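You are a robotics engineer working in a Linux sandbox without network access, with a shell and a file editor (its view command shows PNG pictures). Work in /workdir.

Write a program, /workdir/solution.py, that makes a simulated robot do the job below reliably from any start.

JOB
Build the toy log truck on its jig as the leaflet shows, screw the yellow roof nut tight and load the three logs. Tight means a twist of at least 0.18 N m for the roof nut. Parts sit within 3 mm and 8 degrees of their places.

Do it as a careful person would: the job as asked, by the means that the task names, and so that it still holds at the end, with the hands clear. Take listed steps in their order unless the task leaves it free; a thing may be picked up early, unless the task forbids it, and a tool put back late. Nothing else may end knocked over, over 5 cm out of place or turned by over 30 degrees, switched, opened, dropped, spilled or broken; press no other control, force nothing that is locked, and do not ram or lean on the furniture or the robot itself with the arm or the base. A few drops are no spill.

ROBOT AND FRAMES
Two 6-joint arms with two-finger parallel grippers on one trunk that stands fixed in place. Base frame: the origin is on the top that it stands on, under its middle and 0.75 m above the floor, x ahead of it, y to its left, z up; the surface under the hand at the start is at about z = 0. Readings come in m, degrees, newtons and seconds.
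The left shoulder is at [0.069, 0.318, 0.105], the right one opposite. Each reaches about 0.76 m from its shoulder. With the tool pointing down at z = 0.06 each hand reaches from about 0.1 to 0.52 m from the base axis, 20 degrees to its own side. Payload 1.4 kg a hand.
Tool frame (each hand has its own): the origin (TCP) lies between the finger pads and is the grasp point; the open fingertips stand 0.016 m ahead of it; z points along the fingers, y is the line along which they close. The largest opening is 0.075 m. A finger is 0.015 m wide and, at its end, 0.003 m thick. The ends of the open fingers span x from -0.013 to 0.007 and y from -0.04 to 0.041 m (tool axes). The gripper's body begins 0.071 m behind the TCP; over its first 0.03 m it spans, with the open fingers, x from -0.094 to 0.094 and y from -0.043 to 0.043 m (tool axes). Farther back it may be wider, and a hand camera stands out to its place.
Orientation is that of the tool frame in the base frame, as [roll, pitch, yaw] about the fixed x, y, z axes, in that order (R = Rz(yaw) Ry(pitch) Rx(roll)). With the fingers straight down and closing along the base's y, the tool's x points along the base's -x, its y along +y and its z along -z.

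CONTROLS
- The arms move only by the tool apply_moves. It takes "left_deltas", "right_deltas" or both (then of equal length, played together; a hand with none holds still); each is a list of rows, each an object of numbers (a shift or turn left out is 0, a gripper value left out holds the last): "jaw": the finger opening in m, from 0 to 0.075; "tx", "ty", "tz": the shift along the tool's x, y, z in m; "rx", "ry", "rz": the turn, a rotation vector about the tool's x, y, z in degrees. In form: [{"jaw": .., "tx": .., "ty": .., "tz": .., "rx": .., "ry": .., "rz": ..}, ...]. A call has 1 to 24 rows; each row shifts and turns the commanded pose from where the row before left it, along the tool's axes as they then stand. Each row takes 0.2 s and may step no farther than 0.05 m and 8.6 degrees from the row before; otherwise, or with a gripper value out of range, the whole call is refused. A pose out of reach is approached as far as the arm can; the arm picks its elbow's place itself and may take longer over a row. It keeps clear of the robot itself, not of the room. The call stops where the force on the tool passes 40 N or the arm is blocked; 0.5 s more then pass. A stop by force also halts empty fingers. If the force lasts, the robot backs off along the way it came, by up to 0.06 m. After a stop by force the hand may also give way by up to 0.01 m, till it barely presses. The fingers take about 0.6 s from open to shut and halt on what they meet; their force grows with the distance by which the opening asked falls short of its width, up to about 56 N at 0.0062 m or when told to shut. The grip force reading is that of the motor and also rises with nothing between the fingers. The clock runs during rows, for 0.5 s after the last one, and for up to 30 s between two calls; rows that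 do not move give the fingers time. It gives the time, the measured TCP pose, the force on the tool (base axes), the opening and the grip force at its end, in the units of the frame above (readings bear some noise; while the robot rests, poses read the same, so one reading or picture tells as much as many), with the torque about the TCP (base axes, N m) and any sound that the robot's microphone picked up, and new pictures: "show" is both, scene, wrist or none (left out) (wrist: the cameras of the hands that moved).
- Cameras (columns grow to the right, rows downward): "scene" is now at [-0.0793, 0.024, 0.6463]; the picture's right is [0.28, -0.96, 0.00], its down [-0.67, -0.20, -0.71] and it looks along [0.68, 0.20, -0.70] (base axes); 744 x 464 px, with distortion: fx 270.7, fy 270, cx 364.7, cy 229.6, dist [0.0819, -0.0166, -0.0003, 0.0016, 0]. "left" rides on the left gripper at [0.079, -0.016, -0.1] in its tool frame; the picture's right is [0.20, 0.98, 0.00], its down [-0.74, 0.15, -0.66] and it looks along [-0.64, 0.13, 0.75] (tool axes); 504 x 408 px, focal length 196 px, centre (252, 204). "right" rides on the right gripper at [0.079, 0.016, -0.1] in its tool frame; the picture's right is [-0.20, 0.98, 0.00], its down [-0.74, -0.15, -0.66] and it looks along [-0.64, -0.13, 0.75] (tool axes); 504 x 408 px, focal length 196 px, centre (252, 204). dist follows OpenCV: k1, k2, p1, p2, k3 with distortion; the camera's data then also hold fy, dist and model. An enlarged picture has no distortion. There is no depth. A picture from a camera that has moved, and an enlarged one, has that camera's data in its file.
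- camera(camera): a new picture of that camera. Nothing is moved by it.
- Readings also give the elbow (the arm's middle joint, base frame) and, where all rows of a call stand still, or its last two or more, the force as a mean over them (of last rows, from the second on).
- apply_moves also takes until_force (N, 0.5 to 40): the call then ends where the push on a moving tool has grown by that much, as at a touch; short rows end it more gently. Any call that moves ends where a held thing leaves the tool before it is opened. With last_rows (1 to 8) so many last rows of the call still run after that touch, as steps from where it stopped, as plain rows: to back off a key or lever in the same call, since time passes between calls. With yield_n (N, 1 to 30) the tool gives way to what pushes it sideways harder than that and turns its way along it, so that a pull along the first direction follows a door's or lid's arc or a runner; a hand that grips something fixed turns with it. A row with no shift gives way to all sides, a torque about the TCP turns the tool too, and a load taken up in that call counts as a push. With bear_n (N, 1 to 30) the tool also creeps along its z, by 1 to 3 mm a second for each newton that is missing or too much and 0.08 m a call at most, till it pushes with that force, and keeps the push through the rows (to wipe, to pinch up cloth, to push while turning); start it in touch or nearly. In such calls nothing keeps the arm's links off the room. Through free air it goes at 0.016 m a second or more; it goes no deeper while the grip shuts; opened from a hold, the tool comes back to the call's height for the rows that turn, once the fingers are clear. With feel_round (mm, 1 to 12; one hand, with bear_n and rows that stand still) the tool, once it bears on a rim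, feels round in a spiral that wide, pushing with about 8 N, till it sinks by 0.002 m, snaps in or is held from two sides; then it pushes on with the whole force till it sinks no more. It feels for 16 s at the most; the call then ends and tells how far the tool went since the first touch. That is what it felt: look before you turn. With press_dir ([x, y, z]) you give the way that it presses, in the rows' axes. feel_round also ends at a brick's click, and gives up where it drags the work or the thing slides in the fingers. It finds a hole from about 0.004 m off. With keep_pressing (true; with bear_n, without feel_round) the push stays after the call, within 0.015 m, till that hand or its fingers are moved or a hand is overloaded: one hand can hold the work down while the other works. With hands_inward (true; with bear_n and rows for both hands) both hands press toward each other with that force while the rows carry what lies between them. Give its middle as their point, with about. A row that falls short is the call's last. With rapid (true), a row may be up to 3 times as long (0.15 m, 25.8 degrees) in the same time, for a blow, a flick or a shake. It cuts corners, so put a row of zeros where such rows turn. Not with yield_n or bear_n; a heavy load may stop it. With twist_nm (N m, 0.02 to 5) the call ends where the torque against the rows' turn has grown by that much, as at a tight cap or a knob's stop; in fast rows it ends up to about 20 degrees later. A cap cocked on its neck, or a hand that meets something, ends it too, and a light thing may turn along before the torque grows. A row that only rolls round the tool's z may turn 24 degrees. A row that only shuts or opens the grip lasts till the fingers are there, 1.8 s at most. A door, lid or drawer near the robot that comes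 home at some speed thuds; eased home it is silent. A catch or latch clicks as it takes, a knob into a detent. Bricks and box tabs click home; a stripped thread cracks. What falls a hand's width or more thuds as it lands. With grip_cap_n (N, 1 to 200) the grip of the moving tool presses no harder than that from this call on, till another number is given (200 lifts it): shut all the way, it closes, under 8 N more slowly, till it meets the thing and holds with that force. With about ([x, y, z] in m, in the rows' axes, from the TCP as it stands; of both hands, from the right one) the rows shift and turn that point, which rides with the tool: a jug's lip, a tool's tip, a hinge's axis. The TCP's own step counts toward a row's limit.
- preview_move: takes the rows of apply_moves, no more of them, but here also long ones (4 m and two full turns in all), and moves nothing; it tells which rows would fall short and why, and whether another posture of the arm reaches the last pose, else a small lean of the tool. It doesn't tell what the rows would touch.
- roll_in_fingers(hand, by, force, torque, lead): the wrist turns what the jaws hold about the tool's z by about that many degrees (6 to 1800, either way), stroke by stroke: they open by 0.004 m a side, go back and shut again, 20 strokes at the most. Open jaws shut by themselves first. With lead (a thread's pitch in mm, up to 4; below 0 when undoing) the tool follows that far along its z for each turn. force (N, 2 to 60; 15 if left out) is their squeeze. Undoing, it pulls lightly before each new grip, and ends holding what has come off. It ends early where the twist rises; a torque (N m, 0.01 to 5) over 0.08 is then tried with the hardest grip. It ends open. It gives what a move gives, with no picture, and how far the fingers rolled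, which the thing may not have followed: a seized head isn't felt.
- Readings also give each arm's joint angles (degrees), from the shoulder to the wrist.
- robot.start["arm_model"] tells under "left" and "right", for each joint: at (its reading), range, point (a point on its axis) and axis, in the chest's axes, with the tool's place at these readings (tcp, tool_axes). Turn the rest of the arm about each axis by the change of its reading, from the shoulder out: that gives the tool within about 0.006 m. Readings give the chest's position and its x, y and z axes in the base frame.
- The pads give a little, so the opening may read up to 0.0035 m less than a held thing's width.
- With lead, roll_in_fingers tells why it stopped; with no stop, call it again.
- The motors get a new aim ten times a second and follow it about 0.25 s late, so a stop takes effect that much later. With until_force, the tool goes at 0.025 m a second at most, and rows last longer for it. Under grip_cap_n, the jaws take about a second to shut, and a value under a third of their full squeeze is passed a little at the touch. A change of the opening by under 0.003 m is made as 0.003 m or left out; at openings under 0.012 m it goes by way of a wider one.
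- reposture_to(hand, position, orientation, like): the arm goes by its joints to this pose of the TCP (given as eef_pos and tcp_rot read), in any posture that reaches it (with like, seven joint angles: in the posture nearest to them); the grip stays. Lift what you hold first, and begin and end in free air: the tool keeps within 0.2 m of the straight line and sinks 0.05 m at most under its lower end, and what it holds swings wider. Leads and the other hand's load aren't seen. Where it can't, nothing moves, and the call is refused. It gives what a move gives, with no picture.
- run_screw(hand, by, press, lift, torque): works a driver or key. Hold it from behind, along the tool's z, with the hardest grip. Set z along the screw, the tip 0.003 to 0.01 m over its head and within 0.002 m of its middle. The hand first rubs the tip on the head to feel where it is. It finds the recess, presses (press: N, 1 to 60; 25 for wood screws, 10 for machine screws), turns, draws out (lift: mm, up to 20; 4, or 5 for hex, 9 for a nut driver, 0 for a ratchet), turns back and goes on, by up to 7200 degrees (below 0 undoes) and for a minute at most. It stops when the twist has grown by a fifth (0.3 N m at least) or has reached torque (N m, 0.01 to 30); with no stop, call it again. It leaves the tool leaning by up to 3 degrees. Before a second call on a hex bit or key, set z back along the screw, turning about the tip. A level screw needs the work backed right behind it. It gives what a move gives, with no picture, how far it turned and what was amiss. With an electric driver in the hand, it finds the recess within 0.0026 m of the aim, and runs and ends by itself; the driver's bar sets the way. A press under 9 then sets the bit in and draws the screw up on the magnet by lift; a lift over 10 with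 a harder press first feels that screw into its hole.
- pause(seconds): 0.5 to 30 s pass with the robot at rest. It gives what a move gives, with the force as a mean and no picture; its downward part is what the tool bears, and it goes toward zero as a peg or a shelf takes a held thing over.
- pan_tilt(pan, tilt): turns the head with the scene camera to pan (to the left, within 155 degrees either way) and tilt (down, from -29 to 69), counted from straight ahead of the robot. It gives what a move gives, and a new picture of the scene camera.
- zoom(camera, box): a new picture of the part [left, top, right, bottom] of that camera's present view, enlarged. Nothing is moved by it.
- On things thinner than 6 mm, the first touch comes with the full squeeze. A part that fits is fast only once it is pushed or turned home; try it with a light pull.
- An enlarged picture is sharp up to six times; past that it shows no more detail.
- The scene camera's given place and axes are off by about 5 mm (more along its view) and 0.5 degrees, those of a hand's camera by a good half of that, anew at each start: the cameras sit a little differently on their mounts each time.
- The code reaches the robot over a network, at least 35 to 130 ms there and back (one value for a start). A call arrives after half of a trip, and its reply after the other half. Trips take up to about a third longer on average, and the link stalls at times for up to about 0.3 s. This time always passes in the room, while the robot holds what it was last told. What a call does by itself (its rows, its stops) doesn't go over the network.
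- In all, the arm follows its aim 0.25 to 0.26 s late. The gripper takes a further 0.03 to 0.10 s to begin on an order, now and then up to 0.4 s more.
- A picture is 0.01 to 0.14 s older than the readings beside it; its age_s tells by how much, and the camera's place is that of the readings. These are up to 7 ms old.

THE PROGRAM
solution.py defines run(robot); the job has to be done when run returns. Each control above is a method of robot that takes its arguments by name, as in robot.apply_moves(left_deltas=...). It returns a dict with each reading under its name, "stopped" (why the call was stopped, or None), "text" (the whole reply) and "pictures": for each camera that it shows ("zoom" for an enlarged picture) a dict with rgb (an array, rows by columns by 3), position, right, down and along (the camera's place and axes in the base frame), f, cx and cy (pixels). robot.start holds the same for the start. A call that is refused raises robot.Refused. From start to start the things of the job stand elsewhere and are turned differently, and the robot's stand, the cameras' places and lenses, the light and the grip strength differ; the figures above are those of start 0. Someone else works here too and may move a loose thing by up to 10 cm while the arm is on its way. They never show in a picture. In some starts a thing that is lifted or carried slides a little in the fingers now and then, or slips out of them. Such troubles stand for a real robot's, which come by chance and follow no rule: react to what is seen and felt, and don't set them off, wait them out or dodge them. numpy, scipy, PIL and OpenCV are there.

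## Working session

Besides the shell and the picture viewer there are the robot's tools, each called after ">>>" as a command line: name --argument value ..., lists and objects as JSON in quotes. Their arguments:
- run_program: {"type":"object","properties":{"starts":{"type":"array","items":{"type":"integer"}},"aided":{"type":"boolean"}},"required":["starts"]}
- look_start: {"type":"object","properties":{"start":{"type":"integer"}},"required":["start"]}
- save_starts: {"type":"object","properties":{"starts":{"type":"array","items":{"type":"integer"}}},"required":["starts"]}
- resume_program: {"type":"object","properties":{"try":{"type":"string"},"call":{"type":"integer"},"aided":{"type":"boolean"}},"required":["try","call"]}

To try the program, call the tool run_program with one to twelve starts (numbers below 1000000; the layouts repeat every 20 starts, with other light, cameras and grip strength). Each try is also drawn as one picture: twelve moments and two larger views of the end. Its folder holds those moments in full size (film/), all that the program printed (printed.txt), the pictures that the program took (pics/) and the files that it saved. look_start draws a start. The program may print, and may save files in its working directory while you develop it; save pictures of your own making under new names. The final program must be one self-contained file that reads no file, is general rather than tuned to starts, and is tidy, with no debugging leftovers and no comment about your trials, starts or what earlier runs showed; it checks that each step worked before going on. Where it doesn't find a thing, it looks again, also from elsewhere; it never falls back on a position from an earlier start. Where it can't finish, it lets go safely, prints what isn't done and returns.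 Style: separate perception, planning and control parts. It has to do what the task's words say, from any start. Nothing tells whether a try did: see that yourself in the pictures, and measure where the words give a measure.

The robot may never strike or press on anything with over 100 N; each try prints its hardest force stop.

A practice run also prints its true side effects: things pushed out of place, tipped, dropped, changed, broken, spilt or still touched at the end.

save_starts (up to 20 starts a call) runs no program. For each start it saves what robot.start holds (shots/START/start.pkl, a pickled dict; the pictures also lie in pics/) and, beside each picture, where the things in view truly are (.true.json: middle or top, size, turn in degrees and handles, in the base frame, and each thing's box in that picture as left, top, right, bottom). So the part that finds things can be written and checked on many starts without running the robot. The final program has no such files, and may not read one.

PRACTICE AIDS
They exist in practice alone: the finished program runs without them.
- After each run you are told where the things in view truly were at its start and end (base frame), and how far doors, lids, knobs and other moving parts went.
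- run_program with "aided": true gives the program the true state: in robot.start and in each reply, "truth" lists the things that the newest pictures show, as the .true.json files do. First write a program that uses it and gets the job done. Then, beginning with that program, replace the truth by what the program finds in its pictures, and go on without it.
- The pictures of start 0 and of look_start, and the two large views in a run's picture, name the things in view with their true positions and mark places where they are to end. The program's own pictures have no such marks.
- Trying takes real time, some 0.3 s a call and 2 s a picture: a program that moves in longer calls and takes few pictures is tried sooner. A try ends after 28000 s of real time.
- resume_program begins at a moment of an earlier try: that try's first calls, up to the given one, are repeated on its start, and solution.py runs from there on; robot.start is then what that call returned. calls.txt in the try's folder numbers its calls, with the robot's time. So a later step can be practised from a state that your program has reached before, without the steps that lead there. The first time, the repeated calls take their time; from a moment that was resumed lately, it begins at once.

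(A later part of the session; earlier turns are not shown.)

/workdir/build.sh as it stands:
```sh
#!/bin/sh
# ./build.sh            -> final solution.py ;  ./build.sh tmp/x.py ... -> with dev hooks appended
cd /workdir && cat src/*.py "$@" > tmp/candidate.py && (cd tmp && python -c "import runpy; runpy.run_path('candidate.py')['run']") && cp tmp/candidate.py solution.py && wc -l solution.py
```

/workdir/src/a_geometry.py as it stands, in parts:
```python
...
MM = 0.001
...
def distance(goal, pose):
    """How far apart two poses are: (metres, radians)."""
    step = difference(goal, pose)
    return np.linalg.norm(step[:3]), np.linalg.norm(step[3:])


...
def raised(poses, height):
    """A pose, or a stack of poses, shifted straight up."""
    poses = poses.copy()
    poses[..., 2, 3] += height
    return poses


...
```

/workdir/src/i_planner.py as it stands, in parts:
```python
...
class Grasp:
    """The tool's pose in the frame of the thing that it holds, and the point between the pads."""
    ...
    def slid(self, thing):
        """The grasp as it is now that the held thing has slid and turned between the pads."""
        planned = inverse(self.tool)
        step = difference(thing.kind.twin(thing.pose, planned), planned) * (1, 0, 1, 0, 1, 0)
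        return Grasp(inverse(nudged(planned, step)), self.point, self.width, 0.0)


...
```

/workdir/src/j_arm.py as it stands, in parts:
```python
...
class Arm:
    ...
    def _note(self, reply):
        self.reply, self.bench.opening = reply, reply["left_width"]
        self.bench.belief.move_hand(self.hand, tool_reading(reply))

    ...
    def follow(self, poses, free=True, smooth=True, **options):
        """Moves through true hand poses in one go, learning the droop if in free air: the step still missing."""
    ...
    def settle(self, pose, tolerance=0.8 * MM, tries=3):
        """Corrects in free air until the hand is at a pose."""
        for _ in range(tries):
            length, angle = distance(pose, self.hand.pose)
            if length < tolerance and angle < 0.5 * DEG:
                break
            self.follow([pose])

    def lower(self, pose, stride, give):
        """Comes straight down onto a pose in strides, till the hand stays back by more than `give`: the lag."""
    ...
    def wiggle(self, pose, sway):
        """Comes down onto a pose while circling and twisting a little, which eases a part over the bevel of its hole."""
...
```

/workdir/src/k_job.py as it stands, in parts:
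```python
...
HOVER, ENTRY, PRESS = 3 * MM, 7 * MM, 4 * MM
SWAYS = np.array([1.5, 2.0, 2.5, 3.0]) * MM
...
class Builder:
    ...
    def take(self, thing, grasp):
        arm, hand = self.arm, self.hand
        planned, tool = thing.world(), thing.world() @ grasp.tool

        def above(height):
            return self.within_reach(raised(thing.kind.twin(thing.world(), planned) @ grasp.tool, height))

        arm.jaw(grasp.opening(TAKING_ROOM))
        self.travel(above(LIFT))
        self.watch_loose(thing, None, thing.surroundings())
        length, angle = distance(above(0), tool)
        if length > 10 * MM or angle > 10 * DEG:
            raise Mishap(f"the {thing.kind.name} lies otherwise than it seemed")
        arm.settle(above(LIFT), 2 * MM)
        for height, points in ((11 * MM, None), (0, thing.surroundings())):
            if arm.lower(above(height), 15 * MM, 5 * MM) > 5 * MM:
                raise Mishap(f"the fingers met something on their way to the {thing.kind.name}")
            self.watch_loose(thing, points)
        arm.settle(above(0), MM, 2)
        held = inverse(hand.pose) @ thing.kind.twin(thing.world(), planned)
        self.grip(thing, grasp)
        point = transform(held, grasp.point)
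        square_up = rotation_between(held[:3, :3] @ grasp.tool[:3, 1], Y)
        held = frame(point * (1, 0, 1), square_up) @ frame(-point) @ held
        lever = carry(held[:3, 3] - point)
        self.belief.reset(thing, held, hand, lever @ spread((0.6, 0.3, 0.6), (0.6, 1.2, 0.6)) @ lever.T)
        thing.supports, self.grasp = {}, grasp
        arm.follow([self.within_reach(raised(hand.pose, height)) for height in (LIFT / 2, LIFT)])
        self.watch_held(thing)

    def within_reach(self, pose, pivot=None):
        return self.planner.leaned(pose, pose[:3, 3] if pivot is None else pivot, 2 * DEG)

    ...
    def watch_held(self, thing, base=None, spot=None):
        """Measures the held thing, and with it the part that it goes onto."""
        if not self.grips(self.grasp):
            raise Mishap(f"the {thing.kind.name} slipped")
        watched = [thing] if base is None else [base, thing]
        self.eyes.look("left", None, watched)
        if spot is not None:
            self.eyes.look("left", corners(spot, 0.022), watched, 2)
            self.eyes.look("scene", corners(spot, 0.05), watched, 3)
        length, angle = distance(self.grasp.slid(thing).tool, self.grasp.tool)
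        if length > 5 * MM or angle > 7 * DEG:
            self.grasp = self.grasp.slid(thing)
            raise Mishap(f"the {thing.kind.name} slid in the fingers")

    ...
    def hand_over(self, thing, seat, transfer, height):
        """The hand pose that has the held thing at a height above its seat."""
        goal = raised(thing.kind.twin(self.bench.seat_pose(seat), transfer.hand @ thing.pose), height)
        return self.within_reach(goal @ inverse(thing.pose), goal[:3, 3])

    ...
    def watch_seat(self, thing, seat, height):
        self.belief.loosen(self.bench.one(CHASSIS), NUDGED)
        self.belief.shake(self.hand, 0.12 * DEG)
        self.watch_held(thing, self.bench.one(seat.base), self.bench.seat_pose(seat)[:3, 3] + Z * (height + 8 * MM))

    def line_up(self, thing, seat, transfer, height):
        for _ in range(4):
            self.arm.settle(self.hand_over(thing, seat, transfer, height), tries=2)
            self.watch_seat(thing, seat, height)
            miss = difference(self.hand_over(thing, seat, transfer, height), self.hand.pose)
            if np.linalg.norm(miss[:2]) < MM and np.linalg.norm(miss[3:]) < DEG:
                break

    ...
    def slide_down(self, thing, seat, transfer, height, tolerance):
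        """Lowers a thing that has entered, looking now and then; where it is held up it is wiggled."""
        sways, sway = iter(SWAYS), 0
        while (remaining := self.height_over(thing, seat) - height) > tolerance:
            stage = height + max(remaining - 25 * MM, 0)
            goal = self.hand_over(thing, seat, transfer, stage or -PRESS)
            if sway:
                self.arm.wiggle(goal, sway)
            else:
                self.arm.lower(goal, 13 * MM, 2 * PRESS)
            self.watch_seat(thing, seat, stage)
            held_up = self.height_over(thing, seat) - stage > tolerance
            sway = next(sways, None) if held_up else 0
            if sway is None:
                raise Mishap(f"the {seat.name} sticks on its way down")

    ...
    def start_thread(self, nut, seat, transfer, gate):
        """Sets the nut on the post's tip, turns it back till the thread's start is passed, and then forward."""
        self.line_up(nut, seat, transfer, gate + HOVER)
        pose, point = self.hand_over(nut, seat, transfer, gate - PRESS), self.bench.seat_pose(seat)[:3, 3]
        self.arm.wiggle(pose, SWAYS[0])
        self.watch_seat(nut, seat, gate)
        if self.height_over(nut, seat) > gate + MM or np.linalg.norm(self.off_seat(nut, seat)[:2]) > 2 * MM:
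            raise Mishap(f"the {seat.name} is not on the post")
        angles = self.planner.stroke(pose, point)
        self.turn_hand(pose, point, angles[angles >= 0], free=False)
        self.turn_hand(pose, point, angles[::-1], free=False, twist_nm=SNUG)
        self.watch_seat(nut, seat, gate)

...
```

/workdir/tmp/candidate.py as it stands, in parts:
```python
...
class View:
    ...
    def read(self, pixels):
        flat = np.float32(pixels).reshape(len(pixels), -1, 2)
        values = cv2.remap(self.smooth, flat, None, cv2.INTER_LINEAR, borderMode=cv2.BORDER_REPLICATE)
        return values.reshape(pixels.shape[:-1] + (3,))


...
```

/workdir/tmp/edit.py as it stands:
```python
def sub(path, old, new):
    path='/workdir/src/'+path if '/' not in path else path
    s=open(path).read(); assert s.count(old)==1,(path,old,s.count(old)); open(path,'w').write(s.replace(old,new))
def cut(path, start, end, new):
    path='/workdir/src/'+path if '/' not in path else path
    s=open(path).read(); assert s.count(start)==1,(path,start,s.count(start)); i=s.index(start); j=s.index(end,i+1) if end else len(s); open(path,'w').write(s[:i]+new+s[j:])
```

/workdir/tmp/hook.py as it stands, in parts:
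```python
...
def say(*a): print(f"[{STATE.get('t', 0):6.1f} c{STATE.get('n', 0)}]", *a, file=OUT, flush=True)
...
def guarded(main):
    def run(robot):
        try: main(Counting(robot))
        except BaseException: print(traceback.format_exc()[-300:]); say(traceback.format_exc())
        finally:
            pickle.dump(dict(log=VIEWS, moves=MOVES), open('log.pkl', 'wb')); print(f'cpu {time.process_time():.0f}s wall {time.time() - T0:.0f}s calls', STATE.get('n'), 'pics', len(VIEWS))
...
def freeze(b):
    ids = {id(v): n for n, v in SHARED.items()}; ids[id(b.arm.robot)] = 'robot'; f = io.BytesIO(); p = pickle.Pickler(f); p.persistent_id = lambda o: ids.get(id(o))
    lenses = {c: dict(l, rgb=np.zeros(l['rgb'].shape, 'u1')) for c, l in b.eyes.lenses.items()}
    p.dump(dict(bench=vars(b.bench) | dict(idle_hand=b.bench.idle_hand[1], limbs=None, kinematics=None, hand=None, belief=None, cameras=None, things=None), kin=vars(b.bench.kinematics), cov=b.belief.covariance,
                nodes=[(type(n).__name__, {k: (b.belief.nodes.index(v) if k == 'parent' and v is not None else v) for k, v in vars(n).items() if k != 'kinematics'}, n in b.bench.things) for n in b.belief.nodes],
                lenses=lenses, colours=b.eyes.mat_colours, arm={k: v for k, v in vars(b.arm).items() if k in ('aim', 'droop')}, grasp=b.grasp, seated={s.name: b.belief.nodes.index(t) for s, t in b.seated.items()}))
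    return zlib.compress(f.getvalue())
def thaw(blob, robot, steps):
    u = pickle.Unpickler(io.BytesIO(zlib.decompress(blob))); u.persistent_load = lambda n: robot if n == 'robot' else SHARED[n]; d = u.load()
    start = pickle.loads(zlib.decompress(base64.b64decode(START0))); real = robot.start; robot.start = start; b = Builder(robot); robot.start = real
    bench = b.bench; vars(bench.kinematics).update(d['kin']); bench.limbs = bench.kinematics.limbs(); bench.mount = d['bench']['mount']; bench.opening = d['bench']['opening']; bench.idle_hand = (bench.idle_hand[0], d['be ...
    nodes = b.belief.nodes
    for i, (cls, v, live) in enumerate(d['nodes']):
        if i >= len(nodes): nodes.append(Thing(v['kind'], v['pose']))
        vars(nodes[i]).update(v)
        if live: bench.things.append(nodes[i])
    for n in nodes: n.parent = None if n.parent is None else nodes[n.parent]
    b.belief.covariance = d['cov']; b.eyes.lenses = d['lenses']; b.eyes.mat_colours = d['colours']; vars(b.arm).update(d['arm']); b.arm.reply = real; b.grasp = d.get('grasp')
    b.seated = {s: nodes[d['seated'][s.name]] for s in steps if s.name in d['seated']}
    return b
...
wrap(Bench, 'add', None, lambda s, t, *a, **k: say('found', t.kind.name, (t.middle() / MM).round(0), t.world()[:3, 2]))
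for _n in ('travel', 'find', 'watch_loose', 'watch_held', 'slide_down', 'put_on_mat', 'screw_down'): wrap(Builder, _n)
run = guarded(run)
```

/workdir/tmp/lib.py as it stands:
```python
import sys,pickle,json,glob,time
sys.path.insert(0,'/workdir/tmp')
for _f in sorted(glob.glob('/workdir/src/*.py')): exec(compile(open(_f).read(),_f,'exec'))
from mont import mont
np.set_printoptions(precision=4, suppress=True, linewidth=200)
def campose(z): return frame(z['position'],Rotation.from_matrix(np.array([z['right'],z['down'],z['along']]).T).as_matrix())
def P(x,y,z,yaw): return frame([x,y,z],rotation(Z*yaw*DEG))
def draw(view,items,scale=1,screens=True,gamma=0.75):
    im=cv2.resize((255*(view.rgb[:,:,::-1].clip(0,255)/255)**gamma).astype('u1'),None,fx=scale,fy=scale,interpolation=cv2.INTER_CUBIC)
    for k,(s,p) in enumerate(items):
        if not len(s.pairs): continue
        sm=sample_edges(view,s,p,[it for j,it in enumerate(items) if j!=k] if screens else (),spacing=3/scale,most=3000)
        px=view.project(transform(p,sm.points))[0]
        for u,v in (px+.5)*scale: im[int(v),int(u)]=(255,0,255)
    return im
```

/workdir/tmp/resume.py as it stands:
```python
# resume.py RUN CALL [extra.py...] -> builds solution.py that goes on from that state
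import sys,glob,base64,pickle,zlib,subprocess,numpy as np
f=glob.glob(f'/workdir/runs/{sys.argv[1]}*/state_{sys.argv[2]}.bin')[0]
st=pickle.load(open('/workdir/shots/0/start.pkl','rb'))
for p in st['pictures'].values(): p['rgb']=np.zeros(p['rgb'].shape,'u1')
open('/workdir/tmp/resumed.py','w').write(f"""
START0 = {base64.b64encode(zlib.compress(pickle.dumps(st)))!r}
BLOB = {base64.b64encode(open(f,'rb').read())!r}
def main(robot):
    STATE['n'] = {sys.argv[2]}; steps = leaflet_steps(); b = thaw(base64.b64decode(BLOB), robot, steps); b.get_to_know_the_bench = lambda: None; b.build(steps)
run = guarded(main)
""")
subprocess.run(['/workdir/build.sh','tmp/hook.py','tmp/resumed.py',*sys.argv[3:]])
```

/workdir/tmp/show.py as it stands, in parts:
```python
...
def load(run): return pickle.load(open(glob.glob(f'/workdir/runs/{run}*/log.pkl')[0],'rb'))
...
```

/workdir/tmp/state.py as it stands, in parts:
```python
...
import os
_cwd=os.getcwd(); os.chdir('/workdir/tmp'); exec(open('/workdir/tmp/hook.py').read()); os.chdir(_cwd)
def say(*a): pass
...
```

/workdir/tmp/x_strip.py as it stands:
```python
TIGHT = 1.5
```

View /workdir/tmp/m.png

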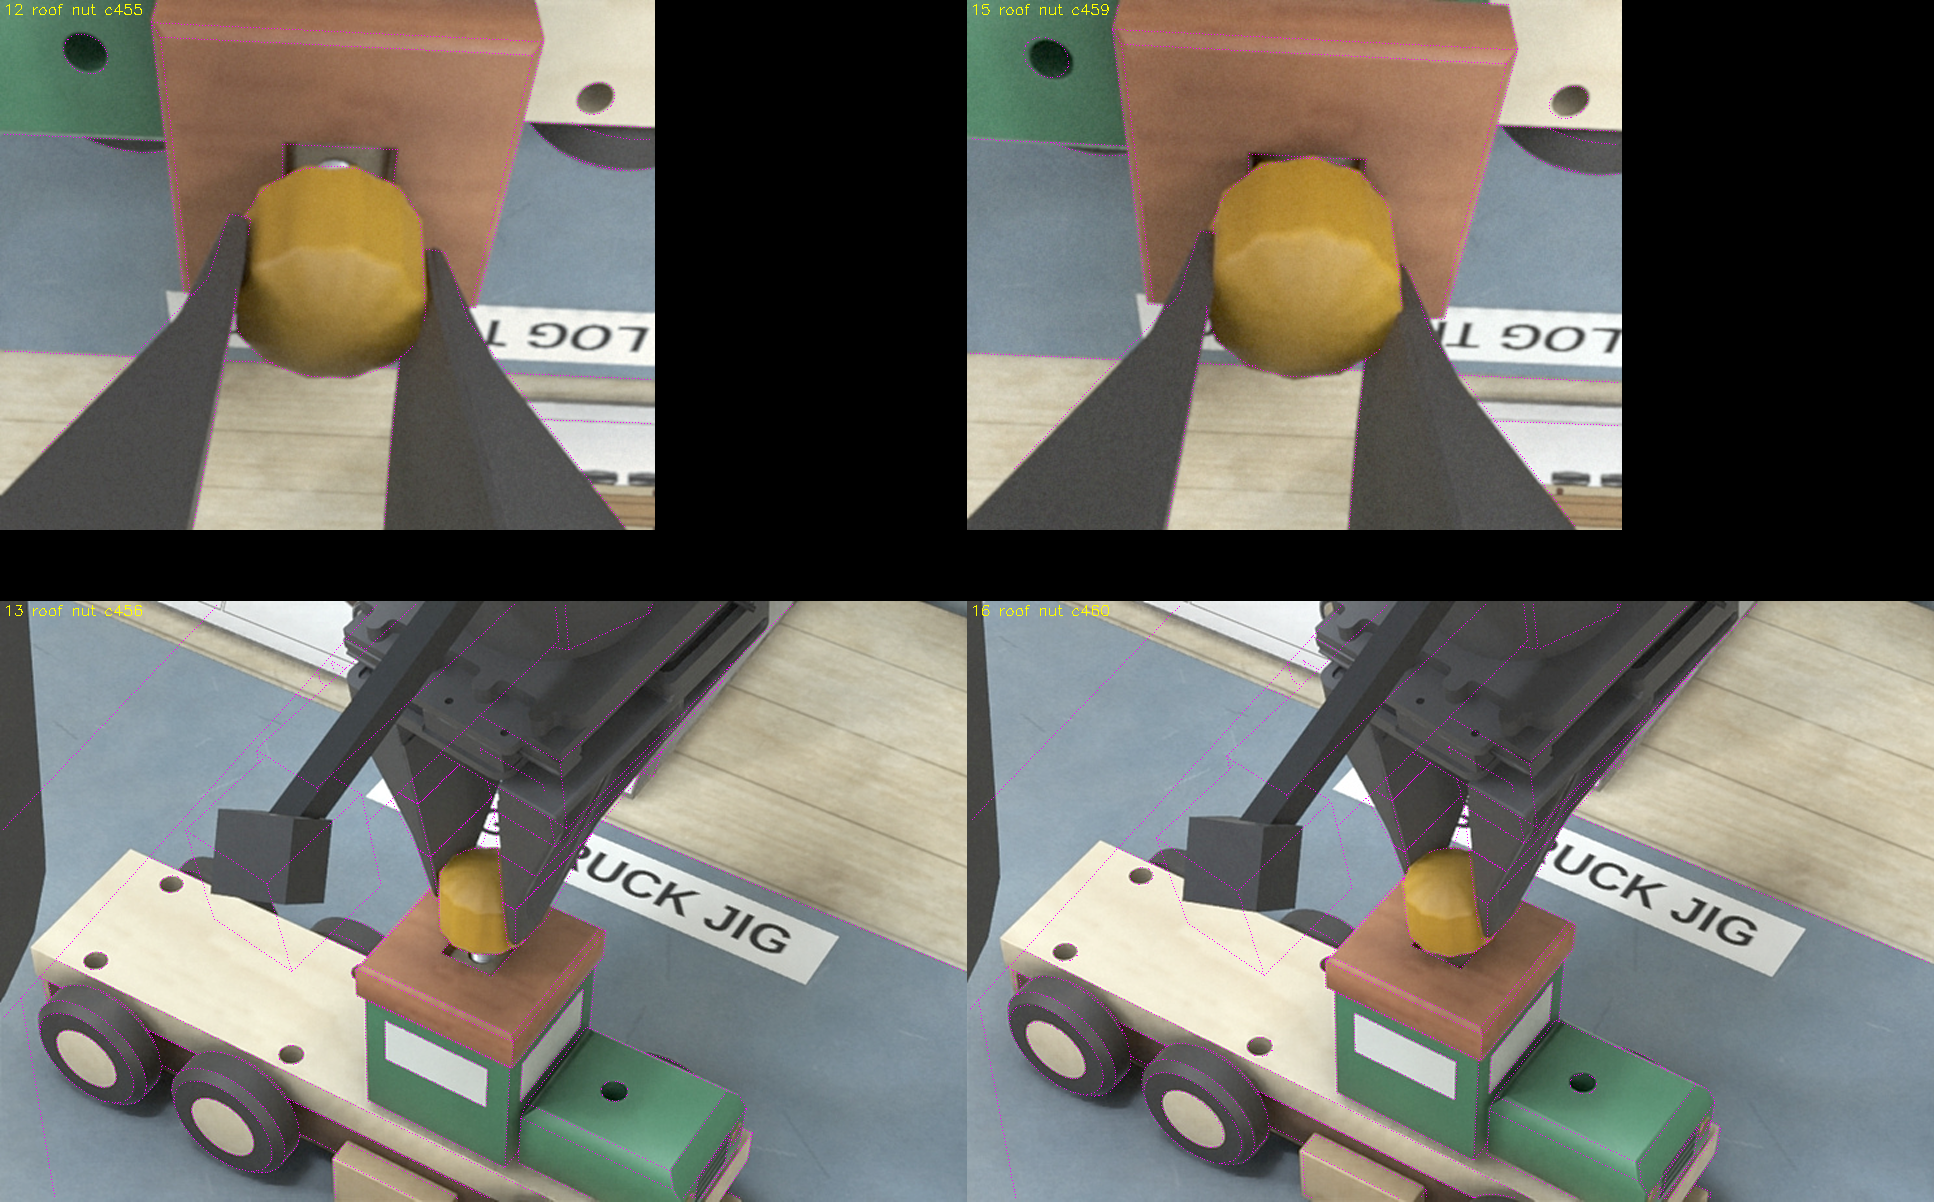

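```bash
cd /workdir; cat > tmp/e1.py <<'EOF'
exec(open('/workdir/tmp/edit.py').read())
sub('k_job.py','''        length, angle = distance(self.grasp.slid(thing).tool, self.grasp.tool)
''','''
    def check_hold(self, thing):
        """Has the way planned anew if the thing no longer lies between the pads as was planned."""
        length, angle = distance(self.grasp.slid(thing).tool, self.grasp.tool)
''')
sub('k_job.py','''        self.watch_held(thing)

''','''        self.watch_held(thing)
        self.check_hold(thing)

''')
sub('k_job.py','''        for _ in range(4):
            self.arm.settle(self.hand_over''','''        for _ in range(4):
            self.check_hold(thing)
            self.arm.settle(self.hand_over''')
sub('k_job.py','''            if sway:
                self.arm.wiggle(goal, sway)''','''            if sway:
                self.check_hold(thing)
                self.arm.wiggle(goal, sway)''')
sub('k_job.py','''self.hand_over(nut, seat, transfer, gate - PRESS), self''','''self.hand_over(nut, seat, transfer, gate - 2.5 * MM), self''')
sub('k_job.py','''        self.arm.wiggle(pose, SWAYS[0])
''','''        self.arm.lower(pose, 3 * MM, PRESS)
''')
H='/workdir/tmp/hook.py'
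sub(H,"grasp=b.grasp,","grasp=b.grasp and vars(b.grasp),")
sub(H,"b.grasp = d.get('grasp')","b.grasp = d.get('grasp') and Grasp(**d['grasp'])")
sub(H,"print(traceback.format_exc()[-300:])","print(traceback.format_exc().replace('^', '').replace('~', '')[-200:])")
sub(H,"'watch_held', 'slide_down'","'watch_held', 'check_hold', 'slide_down'")
EOF
python tmp/e1.py; python tmp/resume.py 014_start1 427 tmp/x_strip.py
```

```text
2288 solution.py
```

>>> resume_program --try "014_start1" --call 427

```text
start 1: the program ran to its end; ended at 489 s after 111 calls; force stops 0; side effects: none; picture: runs/016_start1/film.png
truly, at the start (base frame, m): wheel set middle [0.262, 0.529, 0.035], turned -90.0 degrees; wheel set middle [0.262, 0.614, 0.035], turned -90.0 degrees; wheel set middle [0.262, 0.699, 0.035], turned -90.0 degrees; truck deck middle [0.37, 0.661, 0.019], turned 87.0 degrees; truck cab middle [0.441, 0.37, 0.043], turned -1.0 degrees; truck hood middle [0.486, 0.44, 0.025], turned -5.0 degrees; cab roof middle [0.492, 0.645, 0.019], turned -11.0 degrees; exhaust stack middle [0.462, 0.129, 0.033], turned 177.0 degrees; load stake middle [0.247, 0.08, 0.039], turned -90.0 degrees; load stake middle [0.297, 0.08, 0.039], turned -90.0 degrees; load stake middle [0.347, 0.08, 0.039], turned -90.0 degrees; load stake middle [0.397, 0.08, 0.039], turned -90.0 degrees; toy log middle [0.267, -0.032, 0.02], turned -151.0 degrees; toy log middle [0.337, -0.032, 0.02], turned -150.0 degrees; toy log middle [0.407, -0.032, 0.02], turned -148.0 degrees; roof nut middle [0.271, 0.184, 0.022], turned -90.0 degrees
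truly, at the end (base frame, m): wheel set middle [0.34, 0.425, 0.036], turned -89.0 degrees; wheel set middle [0.341, 0.365, 0.036], turned -88.0 degrees; wheel set middle [0.344, 0.24, 0.036], turned 91.0 degrees; truck deck middle [0.342, 0.331, 0.051], turned -89.0 degrees; truck cab middle [0.342, 0.29, 0.091], turned 0.0 degrees; truck hood middle [0.344, 0.232, 0.073], turned -90.0 degrees; cab roof middle [0.342, 0.29, 0.119], turned -90.0 degrees; exhaust stack middle [0.462, 0.129, 0.033], turned 177.0 degrees; load stake middle [0.247, 0.08, 0.039], turned -90.0 degrees; load stake middle [0.297, 0.08, 0.039], turned -90.0 degrees; load stake middle [0.347, 0.08, 0.039], turned -90.0 degrees; load stake middle [0.397, 0.08, 0.039], turned -90.0 degrees; toy log middle [0.267, -0.032, 0.02], turned 179.0 degrees; toy log middle [0.337, -0.032, 0.02], turned 178.0 degrees; toy log middle [0.407, -0.032, 0.02], turned 1.0 degrees; roof nut middle [0.343, 0.29, 0.144], turned 18.0 degrees
c461 v17 roof nut: the roof nut is not on the post
c466 v20 roof nut: the roof nut slid in the fingers
c481 v29 roof nut: the arm was stopped (stopped in row 8 (left hand): the held thing left the tool; the commanded pose is now the measured one)
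c496 v39 roof nut: the roof nut is no longer where it was
c506 v45 roof nut: the roof nut is no longer where it was
c516 v51 roof nut: the roof nut is no longer where it was
c526 v57 roof nut: the roof nut is no longer where it was
c536 v63 roof nut: the roof nut is no longer where it was
, *a, **k)
             
  File "solution.py", line 1880, in watch_loose
    raise Mishap(f"the {thing.kind.name} is no longer where it was")
<run_path>.Mishap: the roof nut is no longer where it was

cpu 32s wall 144s calls 538 pics 63
```

```bash
cd /workdir; cut -c1-190 runs/016_start1/log.txt | sed -n '33,85p'; python tmp/show.py 016_start1 3 1 13 15 16 18 19 25
```

```text
[ 417.5 c455]   v12 left f687 roof  0.48/112 d0.0,0.1; roof 0.50/330 d0.1,0.2
[ 417.5 c456]   v13 scene f1718 wheel 0.73/204 d0.1,0.0; wheel 0.73/192 d0.0,0.0; cab 0.86/204 d0.1,0.0; roof  0.82/40 d0.1,0.1
[ 417.5 c456]   seat h 11.0 lead 11.5 [0.1, 0.1, 11.5, -0.0, -0.1, 0.0] in hand [1.1, 0.2, -0.0, -0.1, 0.7, 0.0]
[ 419.3 c457]     move 1 (338,289,156) face -11 lean 11 miss [-1.0, 0.0, -0.5, -0.1, 0.2, -0.1] F [1.9, 0.4, 0.2] Mz -0.01 guarded 
[ 420.3 c458]     move 1 (338,289,155) face -11 lean 11 miss [-1.0, 0.0, -2.6, 0.0, -0.0, -0.1] F [3.2, -0.4, 3.0] Mz 0.0 guarded 
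[ 420.3 c459]   v14 left f196 wheel 0.49/118 d0.5,0.1; wheel 0.54/98 d0.9,0.3; wheel 0.48/129 d0.4,0.1; roof  0.86/31 d3.5,2.3; cab 0.29/61 d0.2,0.1; deck 0.73/204 d0.2,0.1
[ 420.3 c460]   v15 left f687 roof  0.57/106 d0.5,1.4; roof 0.39/313 d0.4,0.1
[ 420.3 c461]   v16 scene f1716 wheel 0.69/203 d0.2,0.0; wheel 0.49/190 d0.3,0.0; cab 0.13/203 d0.3,0.1; roof  0.82/40 d0.6,0.1
[ 420.3 c461]   seat h 8.0 lead 7.7 [-0.8, -2.7, 7.7, 0.9, -0.9, -0.0] in hand [5.1, 0.2, -0.1, 0.4, -0.5, -0.1]
[ 420.3 c461] MISHAP in install the roof nut is not on the post
[ 420.3 c461] RECOVER True
[ 422.1 c462]     move 2 (341,288,159) face -11 lean 8 miss [-0.4, -0.1, 6.8, 0.2, -2.0, 0.0] F [-0.1, 0.5, -2.2] Mz -0.02  
[ 422.1 c462] ===== roof nut cpu 8 wall 49
[ 422.1 c462] plan HELD (336,289,158) face -11 lean 8 -> (336,289,147) face -1 lean 10 direct w 29 cost 0.8
[ 423.6 c463]     move 3 (342,288,166) face -1 lean 10 miss [-1.2, 0.6, -0.1, -0.0, 0.2, 0.3] F [1.7, -1.1, -0.3] Mz -0.04  
[ 423.6 c464]   v17 left f196 wheel 0.46/107 d0.7,0.2; wheel 0.45/107 d0.9,0.1; wheel 0.45/108 d0.5,0.1; roof  0.83/30 d0.1,0.1; deck 0.79/183 d0.2,0.1; roof 0.60/148 d0.1,0.1
[ 423.6 c465]   v18 left f685 roof  0.51/106 d0.0,0.3; roof 0.50/339 d0.4,0.2; wheel 0.53/72 d0.2,0.1
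[ 423.6 c466]   v19 scene f1718 wheel 0.71/198 d0.4,0.1; wheel 0.60/192 d0.3,0.0; roof  0.66/43 d0.4,0.2
[ 423.6 c466]   seat h 18.0 lead 18.9 [0.7, 1.4, 18.9, 0.2, -0.1, -0.0] in hand [5.2, 0.2, -0.0, 0.5, -0.3, -0.1]
[ 423.6 c466] MISHAP in check_hold the roof nut slid in the fingers
[ 423.6 c466] RECOVER True
[ 423.6 c466] ===== roof nut cpu 9 wall 53
[ 423.6 c466] plan HELD (342,288,167) face -1 lean 10 -> (341,289,148) face -1 lean 10 direct w 29 cost 0.0
[ 425.9 c467]     move 1 (342,289,166) face -1 lean 10 miss [-0.8, -0.7, -0.4, 0.2, 0.0, 0.0] F [2.1, -0.7, 0.5] Mz -0.04  
[ 425.9 c468]   v20 left f196 wheel 0.51/107 d0.4,0.1; wheel 0.41/104 d0.5,0.0; wheel 0.50/107 d0.1,0.0; roof  0.85/30 d0.0,0.0; deck 0.81/184 d0.1,0.1; roof 0.62/145 d0.1,0.0
[ 425.9 c469]   v21 left f687 roof  0.51/106 d0.0,0.2; roof 0.52/335 d0.1,0.1; wheel 0.58/70 d0.2,0.1
[ 425.9 c470]   v22 scene f1718 wheel 0.71/199 d0.3,0.1; wheel 0.60/193 d0.3,0.0; roof  0.72/43 d0.2,0.1
[ 425.9 c470]   seat h 18.0 lead 18.5 [-0.6, 1.1, 18.5, -0.2, -0.2, -0.0] in hand [0.1, 0.1, -0.0, 0.6, 0.3, -0.1]
[ 427.6 c471]     move 1 (341,288,159) face -1 lean 10 miss [0.0, 0.5, -0.0, -0.1, 0.1, -0.2] F [1.9, 0.8, 0.9] Mz 0.0  
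[ 427.6 c472]   v23 left f196 wheel 0.52/111 d1.0,0.1; wheel 0.46/109 d0.9,0.3; wheel 0.46/111 d0.3,0.0; roof  0.73/30 d0.0,0.1; deck 0.81/184 d0.1,0.1; roof 0.58/145 d0.2,0.1
[ 427.6 c473]   v24 left f687 roof  0.50/106 d0.0,0.1; roof 0.51/329 d0.2,0.1; wheel 0.58/70 d0.2,0.1
[ 427.6 c474]   v25 scene f1718 wheel 0.75/186 d0.3,0.1; wheel 0.58/209 d0.4,0.0; roof  0.73/39 d0.2,0.1
[ 427.6 c474]   seat h 11.0 lead 11.5 [-0.8, 0.1, 11.5, 0.1, 0.0, -0.0] in hand [0.1, 0.1, -0.1, 0.6, 0.4, -0.1]
[ 429.3 c475]     move 1 (341,288,157) face -1 lean 10 miss [0.3, -0.3, -0.0, -0.1, -0.1, -0.2] F [1.1, 0.5, 0.6] Mz 0.01 guarded 
[ 430.3 c476]     move 1 (340,289,156) face -1 lean 10 miss [0.8, -0.5, -0.8, -0.0, -0.2, -0.2] F [1.1, 0.1, 0.7] Mz 0.03 guarded 
[ 431.3 c477]     move 1 (340,288,155) face -1 lean 10 miss [0.9, -0.3, -1.4, 0.2, -0.1, -0.2] F [2.6, 1.1, 1.6] Mz 0.03 guarded 
[ 431.3 c478]   v26 left f196 wheel 0.52/108 d0.4,0.1; wheel 0.48/108 d0.6,0.1; wheel 0.46/112 d0.2,0.0; roof  0.87/30 d0.1,0.0; deck 0.80/187 d0.1,0.1; roof 0.59/140 d0.1,0.0
[ 431.3 c479]   v27 left f687 roof  0.51/107 d0.0,0.1; roof 0.53/323 d0.1,0.1; wheel 0.62/65 d0.0,0.0
[ 431.3 c480]   v28 scene f1716 wheel 0.76/186 d0.3,0.1; wheel 0.59/210 d0.4,0.0; wheel 0.37/21 d0.2,0.0; roof  0.82/40 d0.1,0.0
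[ 431.3 c480]   seat h 8.0 lead 7.3 [-0.7, -1.1, 7.3, -0.2, -0.3, 0.0] in hand [0.1, 0.1, -0.1, 0.7, 0.5, -0.1]
[ 434.7 c481] BLOCKED stopped in row 8 (left hand): the held thing left the tool; the commanded pose is now the measured one .3411]
left joints allow a turn about the tool's z of: [190.0, -50.0]
chest position: [0.0, -0.0, 0.105]
chest axes: [[1.0, 0.0, 0.0], [0.0, 1.0, 0.0], [0.0, 0.0, 1.0]]
head pan, tilt: [31.6, 49.9]
stopped in row 8 (left hand): the held thing left the tool; the commanded pose is now the measured one
[ 434.7 c481] MISHAP in follow the arm was stopped (stopped in row 8 (left hand): the held thing left the tool; the commanded pose is now the measured one)
[ 434.7 c481] RECOVER 0
[ 434.7 c481] forget roof nut [349. 306. 144.] 0
[ 436.1 c482]     jaw 0.006 0.0059
[ 437.2 c483]     move 4 (346,305,195) face 62 lean 15 miss [2.9, 1.4, 0.0, 0.6, -0.8, -0.1] F [0.2, -0.8, -1.5] Mz 0.01  
[ 437.2 c483] ===== roof nut cpu 11 wall 77
[ 437.2 c487]   v29 scene f539 log 0.62/73 d0.0,0.0; log 0.65/68 d0.0,0.0; chass 0.43/39 d0.0,0.0; log 0.61/65 d0.0,0.0; wheel 0.49/65 d0.3,0.1
```

View /workdir/tmp/m.png

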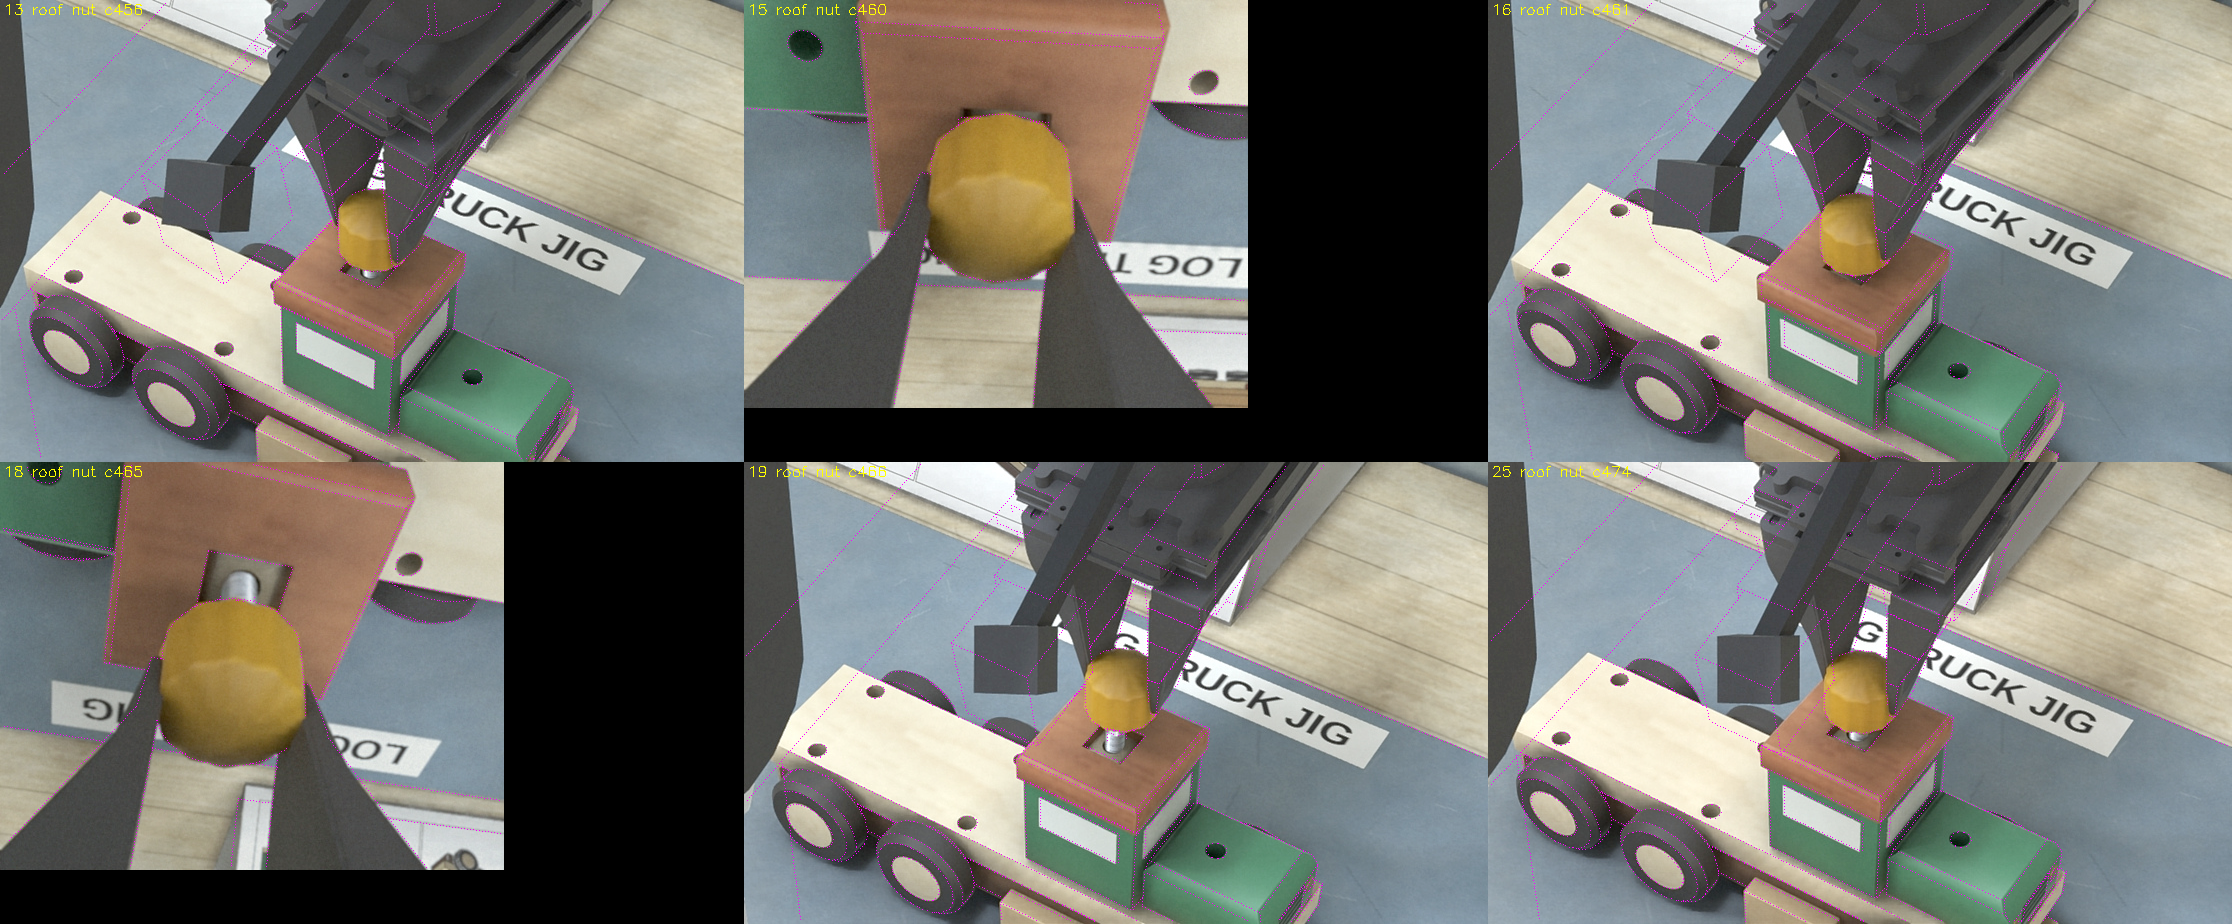

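```bash
cd /workdir; for r in 014_start1 014_start0 014_start4; do grep -E "=====|in hand|taken" runs/$r/log.txt | sed -e 's/seat h.*in hand//' | awk '/=====/{print; last=""; next} {print}' | cut -c1-70 | awk '/=====/{printf "\n%s %s %s %s: ", $1,$2,$5,$6; next} {gsub(/.*\] +(taken)? */,"",$0); printf "%s", $0}' | python3 -c "
import sys,re
for l in sys.stdin:
    v=re.findall(r'\[([-0-9., ]+)\]',l.split(':',1)[-1]); print(l.split(':')[0][:30], v[:1], v[-1:])
"; done; grep -n "in hand" runs/014_start1/log.txt | awk -F'in hand' '{print substr($1,5,14), $2}' | sed -n '1,200p' | awk 'NR%3==1' | head -30
```

```text
 [] []
[ 51.9 rear wheel ['0.4, 0.1, -0.3, -0.1, 0.0, 0.2'] ['0.4, 0.1, -0.1, 0.1, -0.0, 0.1']
[ 82.0 middle wheel ['1.0, 0.0, 0.3, 0.0, -0.0, 0.2'] ['1.2, 0.2, -0.0, -0.2, -0.0, 0.1']
[ 120.6 front wheel ['-1.1, 0.1, -2.8, 0.0, 0.0, 0.2'] ['-1.1, 0.1, -2.8, 0.3, -0.0, 0.1']
[ 162.4 deck cpu ['-0.0, 0.0, -2.2, -0.1, -0.2, 0.0'] ['-0.0, 0.0, -2.2, -0.1, -0.2, 0.0']
[ 196.4 deck cpu ['0.8, 0.1, 0.5, -0.2, -0.1, 0.3'] ['1.4, 0.1, 0.4, -0.1, -0.0, 0.2']
[ 254.1 hood cpu ['-0.4, 0.5, 0.5, -0.7, 0.8, -0.3'] ['-0.3, 0.1, 0.1, 0.1, 0.6, 0.3']
[ 290.1 cab cpu ['0.7, -0.0, 1.3, 0.1, 0.4, -0.0'] ['0.5, 0.1, 1.3, 0.0, 0.2, -0.0']
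[ 339.2 roof cpu ['0.9, -0.0, 2.7, 0.1, 0.2, 0.1'] ['1.0, 0.0, 2.8, 0.3, 0.1, -0.0']
[ 387.2 roof nut ['-0.4, 0.0, 0.3, -0.0, 0.0, 0.0'] ['14.2, -1.2, -5.1, 3.3, 17.4, -0.6']

 [] []
[ 53.9 rear wheel ['-1.2, 0.1, -1.1, 0.0, -0.0, -0.0'] ['-1.4, 0.1, -0.9, -0.1, 0.0, -0.1']
[ 89.7 middle wheel ['0.1, 0.1, -0.7, -0.1, 0.0, -0.1'] ['-0.1, 0.1, -0.6, -0.2, -0.0, -0.1']
[ 127.8 front wheel ['-1.4, 0.0, -0.3, 0.0, -0.0, -0.1'] ['-1.6, 0.0, -0.1, 0.3, 0.0, -0.1']
[ 172.0 deck cpu ['-0.8, -0.0, 0.4, 0.0, -0.2, 0.0'] ['-0.8, -0.0, 0.4, 0.0, -0.2, 0.0']
[ 205.6 deck cpu ['0.6, -0.1, 1.9, 0.1, -0.0, 0.0'] ['8.3, 0.2, 0.5, -0.4, 34.7, 0.1']

 [] []
[ 55.2 rear wheel ['-0.4, 0.1, 0.6, 0.0, -0.0, -0.0'] ['-0.3, 0.1, 0.6, -0.1, 0.0, -0.2']
[ 86.2 middle wheel ['1.8, 0.0, 1.5, -0.0, 0.0, 0.1'] ['1.9, 0.1, 1.3, -0.1, 0.0, -0.0']
[ 116.3 front wheel ['0.1, 0.1, -2.5, -0.3, -0.0, -0.3'] ['0.2, 0.0, -2.6, -0.0, -0.0, -0.1']
[ 161.1 deck cpu [] []
  69.7 c50]     [0.5, 0.1, -0.1, 0.1, 0.0, 0.2]
[ 101.1 c89]    [1.2, 0.1, 0.2, -0.1, -0.0, 0.1]
[ 110.9 c105]   [1.2, 0.1, -0.0, -0.2, 0.0, 0.1]
[ 151.3 c144]   [-1.1, 0.1, -2.9, 0.3, 0.0, 0.1]
[ 222.8 c212]   [1.1, 0.1, 0.5, -0.1, -0.0, 0.2]
[ 232.7 c229]   [1.3, 0.1, 0.5, -0.1, 0.0, 0.2]
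[ 242.0 c245]   [1.3, 0.1, 0.4, -0.2, 0.0, 0.2]
[ 278.1 c284]   [-0.3, 0.1, 0.1, 0.0, 0.6, 0.3]
[ 311.2 c322]   [0.6, 0.1, 1.3, 0.0, 0.3, -0.0]
[ 322.3 c340]   [0.6, 0.1, 1.4, 0.0, 0.2, -0.0]
[ 328.2 c353]   [0.5, 0.1, 1.4, 0.1, 0.2, 0.0]
[ 362.1 c391]   [1.0, 0.0, 2.7, 0.3, 0.1, 0.0]
[ 376.5 c412]   [1.0, 0.0, 2.8, 0.3, 0.1, -0.0]
[ 414.4 c452]   [-0.2, 0.2, 0.5, 0.0, 0.4, -0.0]
[ 427.0 c468]   [2.5, 0.2, 0.0, -0.7, 0.9, 0.1]
[ 493.2 c498]   [5.0, -0.2, -1.6, 2.2, 1.5, -0.4]
[ 558.7 c528]   [8.0, -0.6, -5.1, 3.3, 3.0, -0.6]
[ 623.6 c558]   [12.8, -1.0, -4.1, 2.8, 10.8, -0.5]
```

```bash
cd /workdir; cat > tmp/x_nut.py <<'EOF'
def tr():
    return {t['name'][-4:]: (np.array(t.get('centre', t.get('middle'))) / MM).round(1).tolist() + [t.get('yaw'), t.get('tilt')] for t in STATE.get('truth', []) if t['name'] in ('roof nut', 'cab roof')}
def start_thread(self, nut, seat, transfer, gate):
    self.line_up(nut, seat, transfer, gate + HOVER)
    for _ in range(3):
        self.arm._note(self.arm.robot.pause(seconds=8)); self.watch_seat(nut, seat, gate); say('TRUE', tr())
    pose = self.hand_over(nut, seat, transfer, 0)
    for h in np.arange(10, 3, -1) * MM:
        self.arm.follow([raised(pose, h)], free=False); self.watch_seat(nut, seat, gate); say('TRUE', tr(), self.bench.opening, self.arm.reply['left_grip_force'])
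    raise SystemExit
Builder.start_thread = start_thread
EOF
python tmp/resume.py 014_start1 427 tmp/x_nut.py; python -c "
import json; T=json.load(open('/workdir/shots/1/pics/000_scene.true.json')); print([t for t in T['things'] if 'nut' in t['name']])"
```

```text
2298 solution.py
[{'name': 'roof nut', 'centre': [0.271, 0.184, 0.022], 'size': [0.03, 0.03, 0.022], 'yaw': -90.0, 'tilt': 0, 'foot_top_z': [0.011, 0.033], 'box': [349, 259, 361, 274]}]
```

>>> resume_program --try "014_start1" --call 427 --aided true

```text
start 1: the program ran to its end; ended at 455 s after 63 calls; force stops 0; side effects: truck nut is still touched; picture: runs/017_start1/film.png
truly, at the start (base frame, m): wheel set middle [0.262, 0.529, 0.035], turned -90.0 degrees; wheel set middle [0.262, 0.614, 0.035], turned -90.0 degrees; wheel set middle [0.262, 0.699, 0.035], turned -90.0 degrees; truck deck middle [0.37, 0.661, 0.019], turned 87.0 degrees; truck cab middle [0.441, 0.37, 0.043], turned -1.0 degrees; truck hood middle [0.486, 0.44, 0.025], turned -5.0 degrees; cab roof middle [0.492, 0.645, 0.019], turned -11.0 degrees; exhaust stack middle [0.462, 0.129, 0.033], turned 177.0 degrees; load stake middle [0.247, 0.08, 0.039], turned -90.0 degrees; load stake middle [0.297, 0.08, 0.039], turned -90.0 degrees; load stake middle [0.347, 0.08, 0.039], turned -90.0 degrees; load stake middle [0.397, 0.08, 0.039], turned -90.0 degrees; toy log middle [0.267, -0.032, 0.02], turned -151.0 degrees; toy log middle [0.337, -0.032, 0.02], turned -150.0 degrees; toy log middle [0.407, -0.032, 0.02], turned -148.0 degrees; roof nut middle [0.271, 0.184, 0.022], turned -90.0 degrees
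truly, at the end (base frame, m): wheel set middle [0.342, 0.425, 0.036], turned -90.0 degrees; wheel set middle [0.342, 0.365, 0.036], turned -90.0 degrees; wheel set middle [0.343, 0.24, 0.037], turned 90.0 degrees; truck deck middle [0.342, 0.331, 0.052], turned -90.0 degrees; truck cab middle [0.341, 0.29, 0.092], turned 0.0 degrees; truck hood middle [0.341, 0.232, 0.074], turned -90.0 degrees; cab roof middle [0.341, 0.291, 0.119], turned -90.0 degrees; exhaust stack middle [0.462, 0.129, 0.033], turned 177.0 degrees; load stake middle [0.247, 0.08, 0.039], turned -90.0 degrees; load stake middle [0.297, 0.08, 0.039], turned -90.0 degrees; load stake middle [0.347, 0.08, 0.039], turned -90.0 degrees; load stake middle [0.397, 0.08, 0.039], turned -90.0 degrees; toy log middle [0.267, -0.032, 0.02], turned 179.0 degrees; toy log middle [0.337, -0.032, 0.02], turned 178.0 degrees; toy log middle [0.407, -0.032, 0.02], turned 0.0 degrees; roof nut middle [0.34, 0.29, 0.145], turned 13.0 degrees
sfer)
    
  File "solution.py", line 2012, in put_on_seat
    self.start_thread(thing, seat, transfer, gates[0])
    
  File "solution.py", line 2297, in start_thread
    raise SystemExit
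SystemExit

cpu 13s wall 157s calls 490 pics 41
```

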